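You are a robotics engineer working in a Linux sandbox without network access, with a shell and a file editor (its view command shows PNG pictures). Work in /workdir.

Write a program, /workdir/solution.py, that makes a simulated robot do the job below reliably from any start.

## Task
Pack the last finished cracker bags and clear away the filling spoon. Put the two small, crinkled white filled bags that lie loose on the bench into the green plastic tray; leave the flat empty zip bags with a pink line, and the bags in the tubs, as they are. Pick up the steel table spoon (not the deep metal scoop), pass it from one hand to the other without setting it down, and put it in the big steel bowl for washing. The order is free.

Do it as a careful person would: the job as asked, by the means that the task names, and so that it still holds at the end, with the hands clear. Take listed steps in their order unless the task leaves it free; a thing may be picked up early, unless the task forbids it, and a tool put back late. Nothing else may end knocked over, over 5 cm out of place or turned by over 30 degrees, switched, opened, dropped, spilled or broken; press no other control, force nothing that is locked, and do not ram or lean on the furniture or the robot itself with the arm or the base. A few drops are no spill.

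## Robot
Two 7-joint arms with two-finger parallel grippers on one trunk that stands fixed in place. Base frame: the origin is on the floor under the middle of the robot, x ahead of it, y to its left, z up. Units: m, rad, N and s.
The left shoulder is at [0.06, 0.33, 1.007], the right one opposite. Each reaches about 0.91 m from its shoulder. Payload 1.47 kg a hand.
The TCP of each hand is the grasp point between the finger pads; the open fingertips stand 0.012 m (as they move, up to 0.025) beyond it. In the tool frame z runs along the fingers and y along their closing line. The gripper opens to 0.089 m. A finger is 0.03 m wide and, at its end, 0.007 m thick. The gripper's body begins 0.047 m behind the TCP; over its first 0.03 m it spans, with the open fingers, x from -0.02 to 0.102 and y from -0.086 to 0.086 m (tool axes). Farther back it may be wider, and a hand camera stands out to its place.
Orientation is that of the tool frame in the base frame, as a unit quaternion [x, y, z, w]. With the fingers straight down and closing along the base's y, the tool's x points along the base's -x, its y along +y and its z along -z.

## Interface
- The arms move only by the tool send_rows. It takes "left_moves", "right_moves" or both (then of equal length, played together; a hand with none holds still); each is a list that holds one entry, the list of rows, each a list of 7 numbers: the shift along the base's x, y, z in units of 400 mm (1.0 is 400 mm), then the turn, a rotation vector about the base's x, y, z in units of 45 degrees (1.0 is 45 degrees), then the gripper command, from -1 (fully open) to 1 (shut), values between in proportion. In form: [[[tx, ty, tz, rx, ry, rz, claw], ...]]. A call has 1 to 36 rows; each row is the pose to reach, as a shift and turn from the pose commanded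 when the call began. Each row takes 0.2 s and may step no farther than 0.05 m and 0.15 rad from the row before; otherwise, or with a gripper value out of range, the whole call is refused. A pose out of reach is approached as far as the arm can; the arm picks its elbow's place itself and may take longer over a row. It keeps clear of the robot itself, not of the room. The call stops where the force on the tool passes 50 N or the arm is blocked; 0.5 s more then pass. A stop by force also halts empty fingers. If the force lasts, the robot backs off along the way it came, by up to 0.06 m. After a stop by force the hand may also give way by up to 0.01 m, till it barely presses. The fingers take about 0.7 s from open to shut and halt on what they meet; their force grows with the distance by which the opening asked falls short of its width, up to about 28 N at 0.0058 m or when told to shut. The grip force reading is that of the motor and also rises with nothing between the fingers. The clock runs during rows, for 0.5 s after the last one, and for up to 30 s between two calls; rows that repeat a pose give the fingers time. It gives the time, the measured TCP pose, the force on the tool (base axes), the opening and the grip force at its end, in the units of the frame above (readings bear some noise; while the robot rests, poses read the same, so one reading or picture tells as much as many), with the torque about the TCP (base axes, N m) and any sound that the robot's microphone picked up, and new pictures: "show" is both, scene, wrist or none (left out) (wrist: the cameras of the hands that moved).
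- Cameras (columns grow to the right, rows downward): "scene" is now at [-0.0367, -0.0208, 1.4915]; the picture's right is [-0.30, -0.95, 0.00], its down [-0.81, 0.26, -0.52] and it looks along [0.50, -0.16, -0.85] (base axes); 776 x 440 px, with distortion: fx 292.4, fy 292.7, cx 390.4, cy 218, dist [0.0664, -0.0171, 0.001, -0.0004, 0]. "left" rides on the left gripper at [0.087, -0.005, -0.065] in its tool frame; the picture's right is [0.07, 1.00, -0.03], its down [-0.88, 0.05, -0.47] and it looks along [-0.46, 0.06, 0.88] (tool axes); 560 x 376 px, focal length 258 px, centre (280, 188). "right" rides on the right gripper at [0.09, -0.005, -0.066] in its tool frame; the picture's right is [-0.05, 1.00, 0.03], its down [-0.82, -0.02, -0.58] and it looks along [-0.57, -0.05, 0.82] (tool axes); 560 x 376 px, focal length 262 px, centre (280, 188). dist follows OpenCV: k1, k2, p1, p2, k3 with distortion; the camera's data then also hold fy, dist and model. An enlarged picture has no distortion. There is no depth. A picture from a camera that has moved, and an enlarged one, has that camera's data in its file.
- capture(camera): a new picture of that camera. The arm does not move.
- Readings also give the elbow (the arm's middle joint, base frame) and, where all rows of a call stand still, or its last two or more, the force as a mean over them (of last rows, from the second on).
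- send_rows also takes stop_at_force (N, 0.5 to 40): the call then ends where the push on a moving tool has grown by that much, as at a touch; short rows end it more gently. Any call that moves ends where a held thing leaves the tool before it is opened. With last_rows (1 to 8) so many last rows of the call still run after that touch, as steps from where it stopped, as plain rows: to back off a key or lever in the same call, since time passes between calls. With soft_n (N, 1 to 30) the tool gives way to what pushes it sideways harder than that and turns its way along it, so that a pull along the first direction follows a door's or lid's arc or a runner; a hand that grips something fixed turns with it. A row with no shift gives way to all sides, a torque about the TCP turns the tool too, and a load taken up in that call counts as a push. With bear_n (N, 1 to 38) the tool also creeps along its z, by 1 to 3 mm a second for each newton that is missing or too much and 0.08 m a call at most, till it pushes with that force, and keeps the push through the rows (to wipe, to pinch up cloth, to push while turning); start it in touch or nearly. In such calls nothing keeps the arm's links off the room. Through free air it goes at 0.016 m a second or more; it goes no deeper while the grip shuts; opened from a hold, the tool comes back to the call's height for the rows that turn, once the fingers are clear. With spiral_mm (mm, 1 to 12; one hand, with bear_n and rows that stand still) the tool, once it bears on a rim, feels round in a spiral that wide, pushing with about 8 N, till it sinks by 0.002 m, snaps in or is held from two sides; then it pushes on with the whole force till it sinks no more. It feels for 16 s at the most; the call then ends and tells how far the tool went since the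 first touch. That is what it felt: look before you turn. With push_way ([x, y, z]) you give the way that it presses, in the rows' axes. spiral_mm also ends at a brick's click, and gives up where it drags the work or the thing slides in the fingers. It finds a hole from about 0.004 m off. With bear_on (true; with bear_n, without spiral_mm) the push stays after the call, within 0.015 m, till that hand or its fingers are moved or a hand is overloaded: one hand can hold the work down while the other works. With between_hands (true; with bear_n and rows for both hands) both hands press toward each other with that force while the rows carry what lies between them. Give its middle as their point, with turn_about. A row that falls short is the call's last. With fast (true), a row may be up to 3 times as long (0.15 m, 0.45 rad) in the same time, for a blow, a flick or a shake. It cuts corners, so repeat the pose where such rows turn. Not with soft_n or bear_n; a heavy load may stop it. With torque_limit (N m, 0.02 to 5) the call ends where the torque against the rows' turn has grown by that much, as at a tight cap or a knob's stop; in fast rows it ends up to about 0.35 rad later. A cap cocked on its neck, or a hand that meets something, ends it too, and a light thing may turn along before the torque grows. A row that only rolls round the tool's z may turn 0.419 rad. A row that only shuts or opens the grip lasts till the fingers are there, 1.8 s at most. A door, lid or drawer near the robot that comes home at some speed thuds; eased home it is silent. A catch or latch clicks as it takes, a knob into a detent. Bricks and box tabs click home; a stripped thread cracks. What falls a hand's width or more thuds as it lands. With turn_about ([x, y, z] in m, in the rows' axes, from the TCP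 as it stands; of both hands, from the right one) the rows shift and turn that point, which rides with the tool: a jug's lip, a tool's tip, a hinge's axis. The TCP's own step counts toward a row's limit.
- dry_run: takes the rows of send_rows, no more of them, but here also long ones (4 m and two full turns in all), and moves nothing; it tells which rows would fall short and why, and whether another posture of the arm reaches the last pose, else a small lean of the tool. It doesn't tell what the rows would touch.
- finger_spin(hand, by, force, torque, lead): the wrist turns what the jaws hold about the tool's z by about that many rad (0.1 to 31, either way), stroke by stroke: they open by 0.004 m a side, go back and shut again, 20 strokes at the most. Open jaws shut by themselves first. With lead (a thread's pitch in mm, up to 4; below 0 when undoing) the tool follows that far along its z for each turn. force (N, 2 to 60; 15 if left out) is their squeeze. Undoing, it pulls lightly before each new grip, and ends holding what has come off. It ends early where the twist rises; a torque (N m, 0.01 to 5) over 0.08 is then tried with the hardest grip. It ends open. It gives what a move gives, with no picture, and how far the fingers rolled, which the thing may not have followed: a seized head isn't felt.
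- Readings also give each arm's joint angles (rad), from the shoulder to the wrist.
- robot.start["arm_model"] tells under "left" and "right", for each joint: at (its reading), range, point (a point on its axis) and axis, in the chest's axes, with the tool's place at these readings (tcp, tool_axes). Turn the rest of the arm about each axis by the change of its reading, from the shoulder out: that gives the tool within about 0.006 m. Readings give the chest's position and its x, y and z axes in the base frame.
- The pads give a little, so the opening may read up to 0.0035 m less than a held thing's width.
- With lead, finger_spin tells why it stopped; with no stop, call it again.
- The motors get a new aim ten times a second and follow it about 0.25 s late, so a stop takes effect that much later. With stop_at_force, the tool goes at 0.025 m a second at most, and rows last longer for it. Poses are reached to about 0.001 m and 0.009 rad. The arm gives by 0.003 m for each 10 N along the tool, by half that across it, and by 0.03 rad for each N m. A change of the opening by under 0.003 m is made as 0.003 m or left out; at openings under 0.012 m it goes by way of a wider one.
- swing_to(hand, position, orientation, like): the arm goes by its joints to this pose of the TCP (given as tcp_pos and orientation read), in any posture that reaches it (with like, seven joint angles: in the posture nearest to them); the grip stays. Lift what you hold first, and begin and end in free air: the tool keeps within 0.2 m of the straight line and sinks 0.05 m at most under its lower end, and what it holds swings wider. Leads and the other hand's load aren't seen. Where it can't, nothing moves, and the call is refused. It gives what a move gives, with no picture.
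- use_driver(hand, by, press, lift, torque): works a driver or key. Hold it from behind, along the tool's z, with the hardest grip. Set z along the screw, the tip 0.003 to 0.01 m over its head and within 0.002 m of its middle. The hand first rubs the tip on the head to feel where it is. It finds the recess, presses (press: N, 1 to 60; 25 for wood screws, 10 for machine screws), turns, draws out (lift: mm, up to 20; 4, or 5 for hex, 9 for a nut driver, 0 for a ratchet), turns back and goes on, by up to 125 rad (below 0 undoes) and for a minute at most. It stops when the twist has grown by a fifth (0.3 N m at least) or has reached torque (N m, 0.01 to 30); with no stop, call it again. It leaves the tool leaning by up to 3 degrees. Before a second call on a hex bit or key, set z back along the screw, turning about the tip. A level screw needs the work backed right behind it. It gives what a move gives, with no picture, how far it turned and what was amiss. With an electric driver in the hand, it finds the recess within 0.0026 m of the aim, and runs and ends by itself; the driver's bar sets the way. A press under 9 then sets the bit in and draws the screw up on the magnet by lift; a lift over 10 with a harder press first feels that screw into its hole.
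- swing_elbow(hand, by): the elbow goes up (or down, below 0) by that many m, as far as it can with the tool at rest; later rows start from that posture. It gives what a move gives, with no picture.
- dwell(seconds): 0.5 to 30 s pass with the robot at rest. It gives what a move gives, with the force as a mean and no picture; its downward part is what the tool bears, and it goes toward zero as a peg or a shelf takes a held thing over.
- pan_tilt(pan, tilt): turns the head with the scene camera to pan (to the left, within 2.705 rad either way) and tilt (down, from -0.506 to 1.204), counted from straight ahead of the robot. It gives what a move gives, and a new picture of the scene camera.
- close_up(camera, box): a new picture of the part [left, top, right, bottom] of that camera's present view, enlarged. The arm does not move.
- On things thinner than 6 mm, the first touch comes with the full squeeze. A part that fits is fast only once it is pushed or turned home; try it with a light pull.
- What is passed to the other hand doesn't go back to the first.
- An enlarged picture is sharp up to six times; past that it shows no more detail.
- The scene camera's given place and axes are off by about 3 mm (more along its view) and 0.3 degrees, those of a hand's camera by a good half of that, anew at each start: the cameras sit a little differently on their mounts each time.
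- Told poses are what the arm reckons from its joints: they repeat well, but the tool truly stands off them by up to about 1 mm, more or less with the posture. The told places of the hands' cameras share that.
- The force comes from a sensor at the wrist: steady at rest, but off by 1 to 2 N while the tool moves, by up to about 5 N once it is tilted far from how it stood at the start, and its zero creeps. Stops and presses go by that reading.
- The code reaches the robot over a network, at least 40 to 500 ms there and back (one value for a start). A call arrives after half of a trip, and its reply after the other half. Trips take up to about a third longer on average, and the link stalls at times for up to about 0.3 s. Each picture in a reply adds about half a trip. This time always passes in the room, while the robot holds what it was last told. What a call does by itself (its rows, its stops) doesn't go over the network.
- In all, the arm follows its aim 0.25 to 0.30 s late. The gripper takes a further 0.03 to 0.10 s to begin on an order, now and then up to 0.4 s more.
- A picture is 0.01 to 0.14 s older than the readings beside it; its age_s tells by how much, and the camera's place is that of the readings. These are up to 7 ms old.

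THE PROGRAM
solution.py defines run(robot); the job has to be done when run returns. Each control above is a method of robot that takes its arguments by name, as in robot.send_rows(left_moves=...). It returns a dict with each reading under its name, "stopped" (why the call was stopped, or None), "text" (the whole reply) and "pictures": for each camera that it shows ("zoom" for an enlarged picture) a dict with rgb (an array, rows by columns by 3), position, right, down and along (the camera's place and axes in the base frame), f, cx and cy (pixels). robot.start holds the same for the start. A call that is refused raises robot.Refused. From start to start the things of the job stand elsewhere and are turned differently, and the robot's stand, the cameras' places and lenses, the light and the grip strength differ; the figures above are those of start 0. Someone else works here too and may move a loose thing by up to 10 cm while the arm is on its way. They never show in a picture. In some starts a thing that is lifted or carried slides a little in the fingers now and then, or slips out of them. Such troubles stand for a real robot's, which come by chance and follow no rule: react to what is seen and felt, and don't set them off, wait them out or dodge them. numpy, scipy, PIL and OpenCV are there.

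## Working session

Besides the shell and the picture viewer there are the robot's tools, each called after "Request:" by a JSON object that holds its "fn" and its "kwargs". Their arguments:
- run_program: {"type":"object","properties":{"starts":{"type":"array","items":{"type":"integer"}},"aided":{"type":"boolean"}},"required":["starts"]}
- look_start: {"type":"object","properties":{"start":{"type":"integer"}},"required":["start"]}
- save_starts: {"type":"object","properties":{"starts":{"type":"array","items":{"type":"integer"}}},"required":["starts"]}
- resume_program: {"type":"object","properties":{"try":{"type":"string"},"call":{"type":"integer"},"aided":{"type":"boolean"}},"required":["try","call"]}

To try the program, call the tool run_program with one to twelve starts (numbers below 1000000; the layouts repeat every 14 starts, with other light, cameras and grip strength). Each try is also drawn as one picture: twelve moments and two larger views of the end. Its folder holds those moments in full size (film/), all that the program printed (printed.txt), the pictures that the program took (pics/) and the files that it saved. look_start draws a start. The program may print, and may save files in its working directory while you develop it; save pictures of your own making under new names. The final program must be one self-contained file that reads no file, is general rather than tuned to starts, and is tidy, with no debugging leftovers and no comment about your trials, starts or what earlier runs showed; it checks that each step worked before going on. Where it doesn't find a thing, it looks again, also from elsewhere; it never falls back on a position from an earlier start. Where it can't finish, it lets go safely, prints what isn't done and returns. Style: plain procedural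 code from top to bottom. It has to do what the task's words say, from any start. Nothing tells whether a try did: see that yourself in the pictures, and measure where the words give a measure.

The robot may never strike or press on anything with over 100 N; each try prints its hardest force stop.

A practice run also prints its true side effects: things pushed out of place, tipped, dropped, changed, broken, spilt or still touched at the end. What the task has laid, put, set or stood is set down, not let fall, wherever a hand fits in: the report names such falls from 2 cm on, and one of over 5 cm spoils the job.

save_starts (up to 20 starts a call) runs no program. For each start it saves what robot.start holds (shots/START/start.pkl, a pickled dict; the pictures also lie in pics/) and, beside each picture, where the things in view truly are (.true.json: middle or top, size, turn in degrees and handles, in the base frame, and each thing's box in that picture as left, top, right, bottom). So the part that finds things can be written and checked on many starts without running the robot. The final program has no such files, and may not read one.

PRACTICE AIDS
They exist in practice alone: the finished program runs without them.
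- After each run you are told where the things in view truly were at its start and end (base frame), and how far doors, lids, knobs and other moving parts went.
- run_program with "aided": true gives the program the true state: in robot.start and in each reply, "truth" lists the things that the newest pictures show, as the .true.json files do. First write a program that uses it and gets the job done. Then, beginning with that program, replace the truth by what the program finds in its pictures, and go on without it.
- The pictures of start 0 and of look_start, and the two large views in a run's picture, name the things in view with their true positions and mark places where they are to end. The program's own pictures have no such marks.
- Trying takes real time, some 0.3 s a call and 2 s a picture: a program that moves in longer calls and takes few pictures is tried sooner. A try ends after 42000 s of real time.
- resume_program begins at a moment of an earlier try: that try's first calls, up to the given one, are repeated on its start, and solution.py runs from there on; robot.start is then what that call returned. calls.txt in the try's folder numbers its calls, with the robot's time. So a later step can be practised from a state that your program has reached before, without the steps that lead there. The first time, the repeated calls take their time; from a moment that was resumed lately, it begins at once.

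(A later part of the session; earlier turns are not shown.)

View /tmp/m.png

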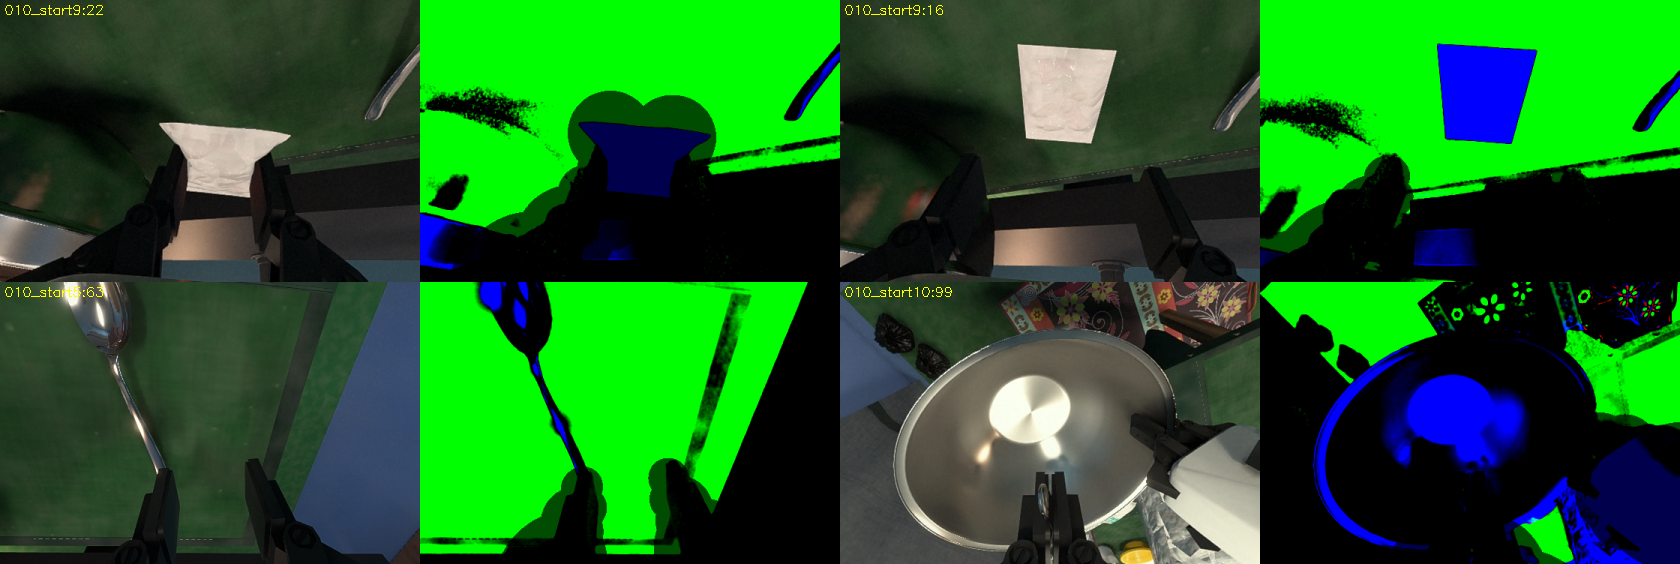

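```bash
cd /workdir/dev && wc -l p*.py && cat build.sh && cat p1_head.py p2_arm.py
```

```text
   89 p1_head.py
  318 p2_arm.py
  301 p3_see.py
  517 p4_job.py
   61 p9_log.py
 1286 total
#!/bin/bash
cd /workdir/dev
python - "$@" <<'PY'
import sys
parts=[open(f).read().strip('\n') for f in ('p1_head.py','p2_arm.py','p3_see.py','p4_job.py')]
s='\n\n\n'.join(parts)+'\n'
open('clean.py','w').write(s)
if 'final' not in sys.argv: s+=open('p9_log.py').read()
for a in sys.argv[1:]:
    if a.endswith('.py'): s+=open(a).read()
open('../solution.py','w').write(s); compile(s,'solution.py','exec'); print(len(s.splitlines()),'lines')
PY
"""Pack the two loose cracker bags into the tray, hand the spoon over and lay it in the steel bowl.

Things are found by matching their outlines in pictures flattened onto level planes. Moves are
chosen on a model of the arms (a chain of balls) that is kept clear of the tubs, bowl and tray.
Every grasp is aimed from a fresh close look, gets its height by touch and is checked afterwards.
"""
import contextlib
import itertools

import cv2
import numpy as np
from scipy.spatial.transform import Rotation

HANDS = ("left", "right")
OTHER = {"left": "right", "right": "left"}
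UP = np.array([0.0, 0.0, 1.0])
FULL_OPENING = 0.089
NO_LOAD = np.zeros((0, 4))

# Nominal shapes of the things (m); heights count from the bench top.
BENCH_GUESS = 0.72
BAG_LENGTH, BAG_WIDTH, BAG_SEAM = 0.092, 0.062, 0.010
TRAY_LENGTH, TRAY_WIDTH, TRAY_RIM, TRAY_FLOOR = 0.340, 0.241, 0.045, 0.004
TUB_RADIUS, TUB_FOOT, TUB_RIM = 0.133, 0.110, 0.245
BOWL_RADIUS, BOWL_RIM = 0.130, 0.122
BOWL_WALL = np.array([(0.0, 0.004), (0.044, 0.004), (0.065, 0.017), (0.090, 0.042),  # radius, height
                      (0.105, 0.070), (0.123, 0.122)])
SPOON = np.array([(-0.094, 0.003, 0.003), (-0.088, 0.006, 0.003), (-0.070, 0.006, 0.003),  # along, half
                  (-0.040, 0.005, 0.006), (0.000, 0.004, 0.012), (0.030, 0.003, 0.016),  # width, height
                  (0.038, 0.008, 0.015), (0.045, 0.015, 0.014), (0.055, 0.019, 0.014),
                  (0.064, 0.019, 0.014), (0.075, 0.017, 0.014), (0.087, 0.011, 0.014),
                  (0.094, 0.003, 0.014)])

# Finger openings and grip places (m); the places count along the spoon, from its middle toward its head.
BAG_OPENING, BAG_GRIP, BAG_RELEASE = 0.084, 0.040, 0.070
SPOON_OPENING, HANDLE_OPENING, SPOON_RELEASE = 0.040, 0.045, 0.030
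NECK, HANDLE, HANDLE_DEPTH = 0.008, -0.052, 0.006
RIM_OPENING, RIM_GRIP, RIM_LEAN = 0.050, (0.121, 0.108), np.radians(27)


class Failed(Exception):
    """A step did not work; the message says which."""


# ---------------------------------------------------------------- geometry

def level(azimuth):
    """Level unit vectors that point toward the given azimuths."""
    azimuth = np.asarray(azimuth, float)
    return np.stack([np.cos(azimuth), np.sin(azimuth), np.zeros_like(azimuth)], -1)


def spin(yaw, pitch=0.0, roll=0.0):
    """Rotation matrices from turns about z, then the new y, then the new x."""
    return Rotation.from_euler("ZYX", np.stack(np.broadcast_arrays(yaw, pitch, roll), -1)).as_matrix()


def hand_down(azimuth, lean=0.0):
    """Tool orientations with the fingers down and the camera toward the azimuth; a lean raises the camera."""
    return spin(azimuth, -np.asarray(lean), np.pi)


def every(*choices):
    """All combinations of the choices, one array for each."""
    return np.array(list(itertools.product(*choices)), float).T


def apart(a, b):
    """Level distance between points."""
    return np.linalg.norm(np.asarray(a)[..., :2] - np.asarray(b)[..., :2], axis=-1)


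def at_height(places, height):
    """The points at a height over or under some places."""
    return np.insert(np.asarray(places, float)[..., :2], 2, height, axis=-1)


def angle_between(a, b):
    return Rotation.from_matrix(a @ np.swapaxes(b, -1, -2)).magnitude()


def blend(start, goal, shares, long_way=False):
    """Orientations between two: a roll about the tool's z (either way round) and the shortest swing of it."""
    change = Rotation.from_matrix(start.T @ goal)
    roll = 2 * np.arctan2(*change.as_quat(canonical=True)[2:])
    swing = (change * Rotation.from_rotvec(-roll * UP)).as_rotvec()
    if long_way:
        roll -= np.copysign(2 * np.pi, roll)
    return start @ Rotation.from_rotvec(shares[:, None] * swing).as_matrix() @ spin(shares * roll)
# ---------------------------------------------------------------- model of the arms

def read_arm(start, hand):
    model, chest = start["arm_model"][hand], np.array(start["chest position"])
    axes = np.array(model["axis"])
    return {"at": np.array(model["at"]), "range": np.array(model["range"]),
            "points": np.array(model["point"]) + chest, "axes": axes / np.linalg.norm(axes, axis=1)[:, None],
            "tcp": np.array(model["tcp"]) + chest, "shoulder": np.array(model["point"][1]) + chest,
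            "tool": Rotation.from_matrix(np.array(model["tool_axes"]).T).as_matrix()}


def forward(arm, joints):
    """Tool positions, tool orientations, joint points and joint axes for rows of joint angles."""
    turn, shift = np.tile(np.eye(3), (len(joints), 1, 1)), np.zeros((len(joints), 3))
    points, axes = [], []
    for point, axis, angle in zip(arm["points"], arm["axes"], (joints - arm["at"]).T[..., None, None]):
        points.append(turn @ point + shift)
        axes.append(turn @ axis)
        cross = np.cross(np.eye(3), axis)
        turn = turn @ (np.eye(3) + np.sin(angle) * cross + (1 - np.cos(angle)) * (cross @ cross))
        shift = points[-1] - turn @ point
    return turn @ arm["tcp"] + shift, turn @ arm["tool"], np.stack(points, 1), np.stack(axes, 1)


def solve(arm, joints, positions, turns, rounds):
    """Joint angles near the given ones for tool poses, and which of the poses they reach."""
    for _ in range(rounds):
        tcp, tool, points, axes = forward(arm, joints)
        miss = np.hstack([positions - tcp, 0.25 * Rotation.from_matrix(turns @ tool.transpose(0, 2, 1)).as_rotvec()])
        jacobian = np.concatenate([np.cross(axes, tcp[:, None] - points), 0.25 * axes], 2)
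        normal = jacobian.transpose(0, 2, 1) @ jacobian + 1e-4 * np.eye(6)
        step = (jacobian @ np.linalg.solve(normal, miss[..., None]))[..., 0]
        joints = joints + step / np.maximum(1, np.abs(step).max(1, keepdims=True) / 0.4)
    stretch = np.linalg.norm(points[:, 5] - points[:, 1], axis=1)
    return joints, (np.linalg.norm(miss, axis=1) < 0.004) & (stretch < 0.642)


def joint_room(arm, joints):
    """How far (rad) the tightest joint is from its limit."""
    return np.minimum(joints - arm["range"][:, 0], arm["range"][:, 1] - joints).min(-1)


def posture(arm, positions, turns):
    """Elbow-up joint angles for tool poses, and which of the poses the arm can take."""
    out = positions - 0.2 * turns[:, :, 2] - arm["shoulder"]
    joints = np.tile([0.0, 0.1, 0.0, 1.9, 0.0, 1.1, 0.0], (len(positions), 1))
    joints[:, 0] = np.arctan2(out[:, 1], out[:, 0]) * arm["axes"][0, 2]
    _, tool, _, axes = forward(arm, joints)
    change = Rotation.from_matrix(turns @ tool.transpose(0, 2, 1)).as_quat(canonical=True)
    joints[:, 6] = 2 * np.arctan2((change[:, :3] * axes[:, 6]).sum(1), change[:, 3])
    joints, reached = solve(arm, joints, positions, turns, 16)
    joints[:, 6] = (joints[:, 6] + np.pi) % (2 * np.pi) - np.pi
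    return joints, reached & (joint_room(arm, joints) > 0.1)


def fingertip(opening):
    """How far the fingertips stand beyond the TCP."""
    return float(np.interp(opening, [0.0, 0.03, 0.045, 0.06, 0.075, 0.089],
                           [0.0245, 0.025, 0.0238, 0.0212, 0.0175, 0.0125]))


def hand_balls(opening):
    """Rows of x, y, z, radius in the tool frame; the first eight are the fingers' ends."""
    tip, y = fingertip(opening), opening / 2
    half = [(-0.008, y + 0.003, tip - 0.008, 0.008), (0.008, y + 0.003, tip - 0.008, 0.008),
            (-0.006, y + 0.006, tip - 0.024, 0.010), (0.006, y + 0.006, tip - 0.024, 0.010),
            (0, y + 0.010, tip - 0.043, 0.017), (0, y + 0.022, tip - 0.060, 0.018),
            (0, 0.044, -0.074, 0.022), (0, 0.028, -0.095, 0.032), (0, 0.018, -0.125, 0.040)]
    pairs = [(x, side * y, z, radius) for x, y, z, radius in half for side in (-1, 1)]
    body = [(0, 0, -0.065, 0.022), (0, 0, -0.16, 0.043), (0, 0, -0.20, 0.045)]
    camera = [(0.090, 0, -0.070, 0.022), (0.068, 0, -0.095, 0.012), (0.048, 0, -0.115, 0.012)]
    return np.array(pairs + body + camera)


def arm_balls(arm, joints, tool_balls):
    """Centres and radii of the balls on the tool, followed by those of the wrist, the arm and its foot."""
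    tcp, tool, points, _ = forward(arm, joints)
    centres, radii = [tcp[:, None] + tool_balls[:, :3] @ tool.transpose(0, 2, 1)], [tool_balls[:, 3]]
    chain = [points[:, 6] - 0.09 * tool[:, :, 2], points[:, 5], points[:, 3], points[:, 1], points[:, 1] - 0.3 * UP]
    for a, b, count, radius in zip(chain, chain[1:], (2, 6, 4, 3), (0.055, 0.065, 0.105, 0.085)):
        centres.append(a[:, None] + (b - a)[:, None] * (np.arange(count) / count)[:, None])
        radii.append(np.full(count, radius))
    return np.concatenate(centres, 1), np.concatenate(radii)


def balls_now(job, hand):
    tool_balls = np.vstack([hand_balls(opening_of(job, hand)), job["load"][hand]])
    centres, radii = arm_balls(job["arms"][hand], joints_of(job, hand)[None], tool_balls)
    return centres[0], radii


def gap_to_vessel(centres, place, wall, hollow=False):
    """Distance from points to a round vessel that stands at a place; wall holds rows of radius and height."""
    radius, height = apart(centres, place), centres[..., 2] - place[2]
    gap = np.full(radius.shape, np.inf)
    edge = np.vstack([wall, wall[-1] * [1 if hollow else 0, 1] + 1e-6])
    for (r0, h0), (r1, h1) in zip(edge, edge[1:]):
        dr, dh = r1 - r0, h1 - h0
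        share = np.clip(((radius - r0) * dr + (height - h0) * dh) / (dr * dr + dh * dh), 0, 1)
        gap = np.minimum(gap, np.hypot(radius - r0 - share * dr, height - h0 - share * dh))
    inside = (height < wall[-1, 1]) & (radius < np.interp(height, wall[:, 1], wall[:, 0]))
    return np.where(inside & (not hollow), -gap, gap)


def in_tray_frame(tray, points):
    return (np.asarray(points) - tray["place"]) @ spin(tray["yaw"])


def gap_to_tray(centres, tray):
    """Distance from points to the tray's walls."""
    local = in_tray_frame(tray, centres)
    outside = np.abs(local[..., :2]) - (tray["size"] / 2 - 0.008)
    level_gap = np.linalg.norm(np.maximum(outside, 0), axis=-1) - np.minimum(outside.max(-1), 0)
    return np.hypot(level_gap, np.maximum(local[..., 2] - TRAY_RIM, 0)) - 0.004


def clearance(job, hand, joints, opening=None, other=None, into_bowl=False):
    """The least gap between the arm, with its load, and the room or the other arm, for rows of joint angles."""
    arm, load = job["arms"][hand], job["load"][hand]
    own = hand_balls(opening_of(job, hand) if opening is None else opening)
    centres, radii = arm_balls(arm, joints, np.vstack([own, load]))
    centres, radii = centres[:, :-3], radii[:-3]
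    index = np.arange(len(radii))
    is_load = (index >= len(own)) & (index < len(own) + len(load))
    up_to_wrist = index < len(own) + len(load) + 3
    gaps = [np.where((index < 8) | is_load, np.inf, centres[..., 2] - job["bench"]),
            np.where(up_to_wrist, apart(centres, arm["shoulder"]) - 0.1, np.inf)]
    for tub in job["tubs"]:
        wall = np.array([(TUB_FOOT, 0.0), (tub["radius"], tub["rim"] - 0.02), (tub["radius"], tub["rim"] + 0.04)])
        gaps.append(gap_to_vessel(centres, tub["place"], wall) - 0.01)
    if job["bowl"] and job["bowl"]["held by"] != hand:
        gap = gap_to_vessel(centres, job["bowl"]["place"], BOWL_WALL, into_bowl) - (0 if into_bowl else 0.012)
        gaps.append(np.where(is_load & into_bowl, np.inf, gap))
    if job["tray"]:
        gaps.append(gap_to_tray(centres, job["tray"]))
    other_centres, other_radii = other or balls_now(job, OTHER[hand])
    other_centres = np.broadcast_to(other_centres, (len(centres), len(other_radii), 3))
    squares = ((centres ** 2).sum(2)[..., None] + (other_centres ** 2).sum(2)[:, None]
               - 2 * centres @ other_centres.transpose(0, 2, 1))
    gaps.append((np.sqrt(np.abs(squares)) - other_radii).min(2))
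    return (np.min(gaps, 0) - radii).min(1)


def strain(job, hand, positions, turns, other=None, **options):
    """A cost for tool poses that grows near obstacles and joint limits; infinite where they can't be taken."""
    arm = job["arms"][hand]
    joints, reached = posture(arm, positions, turns)
    gap = np.full(len(joints), -1.0)
    if other and other[0].ndim == 3:
        other = other[0][reached], other[1]
    if reached.any():
        gap[reached] = clearance(job, hand, joints[reached], other=other, **options)
    cost = 30 * np.maximum(0.025 - gap, 0) + np.maximum(0.35 - joint_room(arm, joints), 0)
    return np.where(gap > 0, cost + 0.02 * np.abs(joints - joints_of(job, hand)).sum(1), np.inf)


def cheapest(cost, count):
    """Indices of the lowest finite costs."""
    return [index for index in np.argsort(cost)[:count] if np.isfinite(cost[index])]


# ---------------------------------------------------------------- moving

def command(job, name, **arguments):
    reply = getattr(job["robot"], name)(**arguments)
    job["now"].update(reply)
    return reply


def pose_of(job, hand):
    return np.array(job["now"][hand + "_tcp_pos"]), Rotation.from_quat(job["now"][hand + "_orientation"]).as_matrix()


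def joints_of(job, hand):
    return np.array(job["now"][hand + "_joint angles"])


def opening_of(job, hand):
    return job["now"][hand + "_width"]


def set_grip(job, hand, opening):
    job["claw"][hand] = 1 - 2 * opening / FULL_OPENING
    command(job, "send_rows", **{hand + "_moves": [[[0.0] * 6 + [job["claw"][hand]]] * 2]})


def play(job, hand, positions, turns, step, **options):
    """Send a finely sampled path as rows no longer than step; returns why it was stopped, or None."""
    effort = np.maximum(np.linalg.norm(np.diff(positions, axis=0), axis=1) / step,
                        angle_between(turns[1:], turns[:-1]) / min(0.125, 4 * step))
    effort = np.concatenate([[0], np.cumsum(effort + 1e-9)])
    marks = np.searchsorted(effort, np.linspace(0, effort[-1], int(effort[-1]) + 2)[1:])
    for first in range(0, len(marks), 36):
        chunk = marks[first:first + 36]
        position, turn = pose_of(job, hand)
        rows = np.column_stack([(positions[chunk] - position) / 0.4,
                                Rotation.from_matrix(turns[chunk] @ turn.T).as_rotvec() / (np.pi / 4),
                                np.full(len(chunk), job["claw"][hand])])
        stopped = command(job, "send_rows", **{hand + "_moves": [rows.tolist()]}, **options)["stopped"]
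        position, turn = pose_of(job, hand)
        if stopped:
            return stopped
        if np.linalg.norm(position - positions[chunk[-1]]) > 0.01 or angle_between(turn, turns[chunk[-1]]) > 0.05:
            return "the arm fell short"
    return None


def slide(job, hand, position, turn=None, step=0.025, **options):
    """Move in a straight line; returns why the move was stopped, or None."""
    start, start_turn = pose_of(job, hand)
    shares = np.linspace(0, 1, 200)
    turns = blend(start_turn, start_turn if turn is None else turn, shares)
    return play(job, hand, start + shares[:, None] * (position - start), turns, step, **options)


def move_straight(job, hand, position, turn=None, step=0.025):
    stopped = slide(job, hand, position, turn, step)
    if stopped:
        raise Failed(f"the {hand} hand's move ended early ({stopped})")


def touch(job, hand, way, distance, force):
    """Go slowly along a direction until the tool meets something; returns whether it did."""
    goal = pose_of(job, hand)[0] + distance * way
    return slide(job, hand, goal, step=0.003, stop_at_force=force) is not None


def route_samples(corners, start_turn, goal_turn, long_way, count):
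    """Poses along a route of five corners; the tool turns between the second and the fourth."""
    along, knots = np.linspace(0, 1, count), [0, 0.15, 0.5, 0.85, 1]
    positions = np.stack([np.interp(along, knots, values) for values in corners.T], 1)
    return positions, blend(start_turn, goal_turn, np.interp(along, knots, [0, 0, 0.5, 1, 1]), long_way)


def plan_route(job, hand, goal, goal_turn, heights=(0.0, 0.2, 0.3, 0.39)):
    """The shortest clear way to a tool pose as (positions, orientations, last joint angles), or None."""
    arm, (start, start_turn) = job["arms"][hand], pose_of(job, hand)

    def raised(point, height):
        if point[2] >= height:
            return point
        pull = max(0.0, 1 - 0.62 / apart(point, arm["shoulder"]))
        return np.append(point[:2] + pull * (arm["shoulder"] - point)[:2], height)

    sides = [np.zeros(3)] + [size * way for size in (0.07, 0.16) for way in level(np.arange(6) * np.pi / 3)]
    routes = []
    for height, side, long_way in itertools.product(heights, sides, (False, True)):
        a, b = raised(start, job["bench"] + height), raised(goal, job["bench"] + height)
        corners = np.array([start, a, (a + b) / 2 + side, b, goal])
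        routes.append((corners, start_turn, goal_turn, long_way))
    best = (np.inf, None, None)
    for group in (routes[:2], routes[2:]):
        positions, turns = map(np.array, zip(*[route_samples(*route, 41) for route in group]))
        joints, clear, trail = np.tile(joints_of(job, hand), (len(group), 1)), np.ones(len(group), bool), []
        least_room = min(0.06, joint_room(arm, joints[0]) - 0.01)
        for index in range(41):
            joints, reached = solve(arm, joints, positions[:, index], turns[:, index], 3)
            clear &= (reached | (index < 8)) & (joint_room(arm, joints) > least_room)
            trail.append(joints)
        trail = np.stack(trail, 1)
        for index in np.flatnonzero(clear):
            gaps = clearance(job, hand, trail[index])
            wanted = np.minimum(0.03, np.interp(np.arange(41), [0, 8, 32, 40], [gaps[0], 0.03, 0.03, gaps[-1]]))
            cost = (np.linalg.norm(np.diff(positions[index], axis=0), axis=1).sum() + 30 * (wanted - gaps).max()
                    + 0.03 * np.abs(np.diff(trail[index], axis=0)).sum())
            if gaps.min() > min(0.0, gaps[0] - 0.003) and cost < best[0]:
                best = (cost, group[index], trail[index, -1], (wanted - gaps).max())
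        if best[1] and best[3] < 0.002:
            break
    return best[1] and (*route_samples(*best[1], 800), best[2])


def follow(job, hand, route, step=0.035):
    stopped = play(job, hand, route[0], route[1], step)
    if stopped:
        raise Failed(f"the {hand} hand's move ended early ({stopped})")


def untwist(job, hand):
    """Bring an arm whose elbow has drifted sideways back to its elbow-up posture, if the way there is clear."""
    arm, joints, (position, turn) = job["arms"][hand], joints_of(job, hand), pose_of(job, hand)
    (upright,), (reached,) = posture(arm, position[None], turn[None])
    way = np.linspace(joints, upright, 12)
    stray = np.linalg.norm(forward(arm, way)[0] - position, axis=1).max()
    safe = stray < min(0.06, (position[2] - job["bench"] - 0.07) / 2) and clearance(job, hand, way).min() > 0.005
    if reached and safe and abs(joints[2] - upright[2]) > 0.5:
        with contextlib.suppress(job["robot"].Refused):
            command(job, "swing_to", hand=hand, position=position.tolist(),
                    orientation=Rotation.from_matrix(turn).as_quat().tolist(), like=upright.tolist())


def travel(job, hand, positions, turns, cost, purpose, step=0.035):
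    """Take the hand to the cheapest of some poses to which there is a clear way; returns its index."""
    for index in cheapest(cost, 12):
        route = plan_route(job, hand, positions[index], turns[index])
        if route:
            follow(job, hand, route, step)
            untwist(job, hand)
            return index
    raise Failed(f"the {hand} hand has no clear way {purpose}")


def park(job, hand):
    """Lift the hand out of the way, to its own side."""
    shoulder = job["arms"][hand]["shoulder"]
    side = np.sign(shoulder[1])
    swing, yaw = every(np.radians([35, 55, 75]), np.radians(np.arange(0, 360, 30)))
    positions = shoulder + 0.36 * level(side * swing) + 0.12 * UP
    if np.linalg.norm(positions - pose_of(job, hand)[0], axis=1).min() > 0.02:
        turns = hand_down(yaw)
        cost = strain(job, hand, positions, turns) + 0.3 * swing - 0.1 * np.cos(yaw - side * swing)
        travel(job, hand, positions, turns, cost, "to its resting place")


def nearest_hand(job, *places):
    return min(HANDS, key=lambda hand: max(apart(place, job["arms"][hand]["shoulder"]) for place in places))
```

```bash
cd /workdir/dev && cat p3_see.py
```

```text
# ---------------------------------------------------------------- seeing

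def ramp(values, low, high):
    return np.clip((values - low) / (high - low), 0, 1)


def project(view, points):
    """Pixel places of points; those outside the lens's field land off the picture."""
    offsets = points - view["position"]
    depth = offsets @ view["along"]
    in_field = depth > 0.45 * np.linalg.norm(offsets, axis=-1)
    x, y = (offsets @ view[axis] / np.where(in_field, depth, 1) for axis in ("right", "down"))
    k1, k2, p1, p2, k3 = view["dist"]
    r2 = x * x + y * y
    gain = 1 + r2 * (k1 + r2 * (k2 + r2 * k3))
    column = view["cx"] + view["f"] * (x * gain + 2 * p1 * x * y + p2 * (r2 + 2 * x * x))
    row = view["cy"] + view["fy"] * (y * gain + 2 * p2 * x * y + p1 * (r2 + 2 * y * y))
    return np.where(in_field[..., None], np.stack([column, row], -1), -9).astype(np.float32)


def make_view(job, picture):
    """A picture with its colour classes, and a mask of the pixels that the robot doesn't hide."""
    view = {"fy": picture["f"], "dist": np.zeros(5), **picture}
    height, width = view["rgb"].shape[:2]
    pixels = np.stack(np.meshgrid(np.arange(width), np.arange(height)), -1).astype(np.float32)
    matrix = np.array([[view["f"], 0, view["cx"]], [0, view["fy"], view["cy"]], [0, 0, 1]])
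    plane = cv2.undistortPoints(pixels.reshape(-1, 1, 2), matrix, np.array(view["dist"], float))
    rays = plane.reshape(height, width, 2) @ np.array([view["right"], view["down"]]) + view["along"]
    rays = (rays / np.linalg.norm(rays, axis=2, keepdims=True)).astype(np.float32)
    seen = np.ones((height, width), bool)
    for hand in HANDS:
        for centre, radius in zip(*balls_now(job, hand)):
            offset = (centre - view["position"]).astype(np.float32)
            distance = np.linalg.norm(offset)
            if distance > 1.1 * radius + 0.03:
                seen &= rays @ offset < np.sqrt(distance ** 2 - (1.1 * radius + 0.002) ** 2)
    colour = cv2.GaussianBlur(view["rgb"].astype(np.float32), (0, 0), 0.7)
    tone = np.log(colour + 12)
    red, green, blue = np.moveaxis(tone, 2, 0)
    view["seen"], view["tone"] = seen.astype(np.float32), tone
    view["green"] = ramp(green - (red + blue) / 2, 0.12, 0.24)
    view["grey"] = ramp(np.ptp(tone, axis=2), 0.45, 0.30) * ramp(colour.mean(2), 45, 70) * (1 - view["green"])
    view["white"] = ramp(colour.min(2), 85, 120) * ramp(np.ptp(tone, axis=2), 0.45, 0.30)
    redness = red - green
    view["pink"] = ramp(redness - cv2.medianBlur(redness, 5), 0.03, 0.08) * ramp(colour[..., 0], 110, 140)
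    return view


def look(job, camera):
    return make_view(job, command(job, "capture", camera=camera)["pictures"][camera])


def look_with_head(job, target):
    offset = target - job["head"]
    tilt = np.clip(np.arctan2(-offset[2], np.hypot(offset[0], offset[1])), -0.5, 1.2)
    command(job, "pan_tilt", pan=float(np.arctan2(offset[1], offset[0])), tilt=float(tilt))
    return look(job, "scene")


def look_from_above(job, hand, target, distance=0.45):
    """Bring a hand's camera over a place, as steeply as the arm allows, and take a picture."""
    lens, sight = job["cameras"][hand]
    yaw, lean, distances = every(np.radians(np.arange(0, 360, 20)), np.radians(np.arange(-45, 76, 15)),
                                 distance + np.array([0, 0.08, 0.16, 0.28]))
    turns = hand_down(yaw, lean)
    sights = turns @ sight
    positions = target - distances[:, None] * sights - turns @ lens
    cost = strain(job, hand, positions, turns) + np.arccos(-sights[:, 2]) + 2 * distances + 0.3 * np.abs(lean)
    cost[positions[:, 2] < job["bench"] + distance - 0.13] = np.inf
    travel(job, hand, positions, turns, cost, "to a viewpoint")
    return look(job, hand)


def make_grid(centre, half, cell):
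    steps = np.arange(-round(half / cell), round(half / cell) + 1) * cell
    return np.stack(np.meshgrid(centre[0] + steps, centre[1] + steps), -1)


def flatten(view, grid, height, *layers):
    """Layers of a view as they appear on a level grid at a height."""
    pixels = project(view, at_height(grid, height))
    return [cv2.remap(view[layer], pixels, None, cv2.INTER_LINEAR) for layer in layers]


def correlate(image, kernel):
    return cv2.filter2D(image.astype(np.float32), -1, kernel.astype(np.float32), borderType=cv2.BORDER_CONSTANT)


def mean_under(image, kernel):
    return correlate(image, kernel / kernel.sum())


def kernel_axes(reach, cell, yaw):
    """Coordinates along and across a turned shape, for the cells of a kernel."""
    grid = make_grid((0, 0), reach, cell)
    return grid @ level(yaw)[:2], grid @ level(yaw + np.pi / 2)[:2]


def box_distance(along, across, length, width, corner=0.0):
    """Signed distance to the outline of a rectangle with round corners."""
    u, v = np.abs(along) - length / 2 + corner, np.abs(across) - width / 2 + corner
    return np.hypot(np.maximum(u, 0), np.maximum(v, 0)) + np.minimum(np.maximum(u, v), 0) - corner


def share_of(views, grid, cell, height, layer, radius):
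    """How much of the disc round each cell has a colour class, over all views."""
    total = weight = 0
    for view in views:
        values, seen = flatten(view, grid, height, layer, "seen")
        total, weight = total + values * seen, weight + seen
    disc = np.hypot(*kernel_axes(radius, cell, 0)) <= radius
    return mean_under(total, disc) / (mean_under(weight, disc) + 0.05)


def edge_field(views, grid, height, contrast):
    """Edges on a level grid, as complex numbers with twice their angle, and how many views see each cell."""
    edges = weight = 0
    for view in views:
        tone, seen = flatten(view, grid, height, "tone", "seen")
        seen = cv2.erode((seen > 0.99).astype(np.float32), np.ones((5, 5)))
        tone = cv2.GaussianBlur(tone, (0, 0), 0.8)
        doubled = (((cv2.Sobel(tone, -1, 1, 0) + 1j * cv2.Sobel(tone, -1, 0, 1)) / 8) ** 2).mean(2)
        edges, weight = edges + seen * doubled / (np.abs(doubled) + contrast ** 2), weight + seen
    return edges, weight


def outline_band(distance, cell):
    return ramp(np.abs(distance), 1.2 * cell, 0)


def outline_match(edges, distance, cell, part=1.0):
    """How well edges follow (a part of) the outline whose signed distance is given."""
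    band = outline_band(distance, cell) * part
    kernel = band / band.sum() * np.exp(2j * np.arctan2(*np.gradient(distance)))
    return correlate(edges.real, kernel.real) + correlate(edges.imag, kernel.imag)


def rim_scores(views, grid, cell, height, shapes, contrast=0.06):
    """For each shape (length, width, corner, yaw) and cell: how well the views' edges follow that rim."""
    edges, weight = edge_field(views, grid, height, contrast)
    scores = []
    for length, width, corner, yaw in shapes:
        distance = box_distance(*kernel_axes(np.hypot(length, width) / 2, cell, yaw), length, width, corner)
        scores.append(outline_match(edges, distance, cell) / (mean_under(weight, outline_band(distance, cell)) + 0.7))
    return np.array(scores)


def best_of(scores, grid):
    """The highest score, with the index of its shape and its place on the grid."""
    shape, row, column = np.unravel_index(scores.argmax(), scores.shape)
    return float(scores.max()), shape, grid[row, column]


def fit_rim(score_rims, views, near, heights, shapes):
    """The best fitting rim close to a place, as score, level place, height and shape."""
    grid = make_grid(near, 0.04 + max(shape[0] for shape in shapes) * 0.62, 0.003)
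    fits = []
    for height in heights:
        score, shape, place = best_of(score_rims(views, grid, 0.003, height, shapes) * (apart(grid, near) < 0.04), grid)
        fits.append((score, place, height, shapes[shape]))
    return max(fits, key=lambda fit: fit[0])


def circles(*radii):
    return [(2 * radius, 2 * radius, radius, 0.0) for radius in radii]


def bowl_scores(views, grid, cell, rim, shapes):
    return rim_scores(views, grid, cell, rim, shapes, contrast=0.15)


def find_bowl(job, views, centre, half):
    """The steel bowl: a round rim with grey inside it. Several views also tell its height."""
    grid, rim = make_grid(centre, half, 0.006), job["bench"] + BOWL_RIM
    scores = bowl_scores(views, grid, 0.006, rim, circles(0.97 * BOWL_RADIUS, 1.02 * BOWL_RADIUS))
    scores *= ramp(share_of(views, grid, 0.006, rim, "grey", 0.11), 0.1, 0.5)
    heights = [rim] if job["bench felt"] or len(views) == 1 else rim + np.linspace(-0.016, 0.016, 9)
    score, place, height, _ = fit_rim(bowl_scores, views, best_of(scores, grid)[2], heights,
                                      circles(*BOWL_RADIUS * np.linspace(0.94, 1.06, 7)))
    if min(score, scores.max()) < 0.16:
        return None
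    return {"place": np.append(place, height - BOWL_RIM), "held by": None, "score": (score, scores.max())}


def tray_scores(views, grid, cell, rim, shapes):
    """The mean match of the tray's rim and of the outline of its floor."""
    floors = [(length - 0.029, width - 0.029, 0.015, yaw) for length, width, _, yaw in shapes]
    return (rim_scores(views, grid, cell, rim, shapes, contrast=0.035)
            + rim_scores(views, grid, cell, rim - TRAY_RIM + TRAY_FLOOR, floors, contrast=0.035)) / 2


def find_tray(job, views, centre, half):
    """The tray: a rectangular rim and floor with green inside."""
    grid, rim = make_grid(centre, half, 0.006), job["bench"] + TRAY_RIM
    shapes = [(TRAY_LENGTH, TRAY_WIDTH, 0.03, yaw) for yaw in np.radians(np.arange(0, 180, 4))]
    scores = tray_scores(views, grid, 0.006, rim, shapes)
    scores *= ramp(share_of(views, grid, 0.006, rim, "green", 0.13), 0.05, 0.3)
    _, shape, near = best_of(scores, grid)
    shapes = [(scale * TRAY_LENGTH, scale * TRAY_WIDTH, 0.03, shapes[shape][3] + turn)
              for scale in (0.96, 0.98, 1.0, 1.02, 1.04) for turn in np.radians([-2, -1, 0, 1, 2])]
    score, place, _, shape = fit_rim(tray_scores, views, near, rim + np.array([-0.004, 0, 0.004]), shapes)
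    if min(score, scores.max()) < 0.2:
        return None
    return {"place": np.append(place, job["bench"]), "size": np.array(shape[:2]), "yaw": shape[3],
            "score": (score, scores.max())}


def find_tubs(job, views, centre, half):
    """The tall tubs: round rims high over the bench, with white below them."""
    grid, bench = make_grid(centre, half, 0.006), job["bench"]
    scores = np.vstack([rim_scores(views, grid, 0.006, bench + TUB_RIM + rise, circles(TUB_RADIUS))
                        for rise in (-0.01, 0.01)])
    scores *= ramp(share_of(views, grid, 0.006, bench + TUB_RIM - 0.03, "white", 0.09), 0.1, 0.6)
    scores *= ramp(share_of(views, grid, 0.006, bench + 0.04, "grey", 0.09), 0.2, 0.7)
    if job["bowl"]:
        scores *= apart(grid, job["bowl"]["place"]) > 0.2
    tubs = []
    while len(tubs) < 3 and scores.max() > 0.13:
        score, place, height, shape = fit_rim(rim_scores, views, best_of(scores, grid)[2],
                                          bench + TUB_RIM + np.linspace(-0.02, 0.03, 6),
                                          circles(*TUB_RADIUS * np.linspace(0.94, 1.12, 5)))
        tubs.append({"place": np.append(place, bench), "radius": max(shape[2], TUB_RADIUS), "rim": height - bench,
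                     "score": (score, scores.max())})
        scores *= apart(grid, place) > 0.22
    return tubs


def open_to_view(job, view, grid, height):
    """Which cells of a grid are not behind or in a tub or the bowl."""
    vessels = [(tub["place"], TUB_FOOT, tub["radius"], tub["rim"]) for tub in job["tubs"]]
    if job["bowl"]:
        vessels.append((job["bowl"]["place"], 0.06, BOWL_RADIUS + 0.004, BOWL_RIM))
    free = np.ones(grid.shape[:2], bool)
    for place, foot, top, rim in vessels:
        for part in np.linspace(0, 1, 9):
            share = (place[2] + part * rim - height) / (view["position"][2] - height)
            if share < 1:
                free &= apart(grid + share * (view["position"][:2] - grid), place) > foot + part * (top - foot)
    return free


def bag_scores(job, view, grid, cell, yaws):
    """For each turn and cell, the match of a filled bag: a white rectangle of its size without a pink line."""
    height = job["bench"] + BAG_SEAM
    white, pink, seen = flatten(view, grid, height, "white", "pink", "seen")
    seen = cv2.erode(((seen > 0.99) & open_to_view(job, view, grid, height)).astype(np.float32), np.ones((3, 3)))
    slopes = np.gradient(white) * seen
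    scores = []
    for yaw in yaws:
        distance = box_distance(*kernel_axes(0.066, cell, yaw), BAG_LENGTH, BAG_WIDTH)
        inward = -ramp(np.abs(distance), 0.009, 0.001) * np.gradient(distance) / (2 * BAG_LENGTH + 2 * BAG_WIDTH)
        flaws = mean_under((2 * (1 - white) + 10 * pink) * seen, distance < -0.007)
        scores.append(sum(map(correlate, slopes, inward)) - flaws)
    return np.array(scores)


def spoon_scores(job, view, grid, cell, yaws):
    """For each turn and cell, the match of the spoon: a glinting oval head and a thin handle, on green."""
    height = job["bench"] + SPOON[-1, 2]
    edges = edge_field([view], grid, height, 0.04)[0] * open_to_view(job, view, grid, height)
    red, green, blue = np.moveaxis(flatten(view, grid, height, "tone")[0], 2, 0)
    greenness, reddish = np.clip(green - (red + blue) / 2, -0.05, 0.25), ramp(red - green, 0.15, 0.3)
    scores = []
    for yaw in yaws:
        along, across = kernel_axes(0.1, cell, yaw)
        head = (np.hypot((along - 0.064) / 0.030, across / 0.0195) - 1) * 0.023
        handle = np.abs(across) - np.interp(along, SPOON[:, 0], SPOON[:, 1])
        stem = np.abs(along + 0.03) < 0.058
        on_head, on_handle, beside = head < -0.003, stem & (handle < 0), stem & (np.abs(handle - 0.008) < 0.004)
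        ground = np.minimum(mean_under(greenness, beside & (across > 0)), mean_under(greenness, beside & (across < 0)))
        shoulders = (np.abs(head - 0.012) < 0.005) & (along < 0.06) & (np.abs(across) > 0.012)
        glints, clutter = (mean_under(np.abs(edges), area) for area in (on_head, shoulders))
        score = 2 * ramp(glints, 0.2, 0.7) * ramp(glints - clutter, 0.1, 0.4)
        for outline, part, area in ((head, 1.0, on_head), (handle, stem, on_handle)):
            score *= np.sqrt(np.maximum(outline_match(edges, outline, cell, part), 0))
            score *= ramp(ground - mean_under(greenness, area), 0, 0.12) * ramp(mean_under(reddish, area), 0.4, 0.1)
        scores.append(score)
    return np.array(scores)


def over_tray(job, places, margin=0.0):
    return (np.abs(in_tray_frame(job["tray"], places)[..., :2]) < job["tray"]["size"] / 2 - margin).all(-1)


def find_loose(job, name, view, centre, half, least=0.62):
    """The bags or spoons that a view shows outside the tray and within reach, best first."""
    score_shapes, span = {"bag": (bag_scores, 180), "spoon": (spoon_scores, 360)}[name]
    grid, yaws = make_grid(centre, half, 0.0035), np.radians(np.arange(0, span, 5))
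    reach = np.min([apart(grid, arm["shoulder"]) for arm in job["arms"].values()], 0)
    scores = score_shapes(job, view, grid, 0.0035, yaws) * (reach < 0.86) * ~over_tray(job, at_height(grid, 0.0))
    hits = []
    for _ in range(3):
        score, shape, near = best_of(scores, grid)
        if score < least / 3:
            break
        scores *= apart(grid, near) > 0.04
        fine, turns = make_grid(near, 0.115, 0.0015), yaws[shape] + np.radians(np.arange(-4, 5))
        score, shape, place = best_of(score_shapes(job, view, fine, 0.0015, turns) * (apart(fine, near) < 0.015), fine)
        if score > least:
            hits.append({"place": at_height(place, job["bench"]), "yaw": turns[shape], "score": score})
    return sorted(hits, key=lambda hit: -hit["score"])
```

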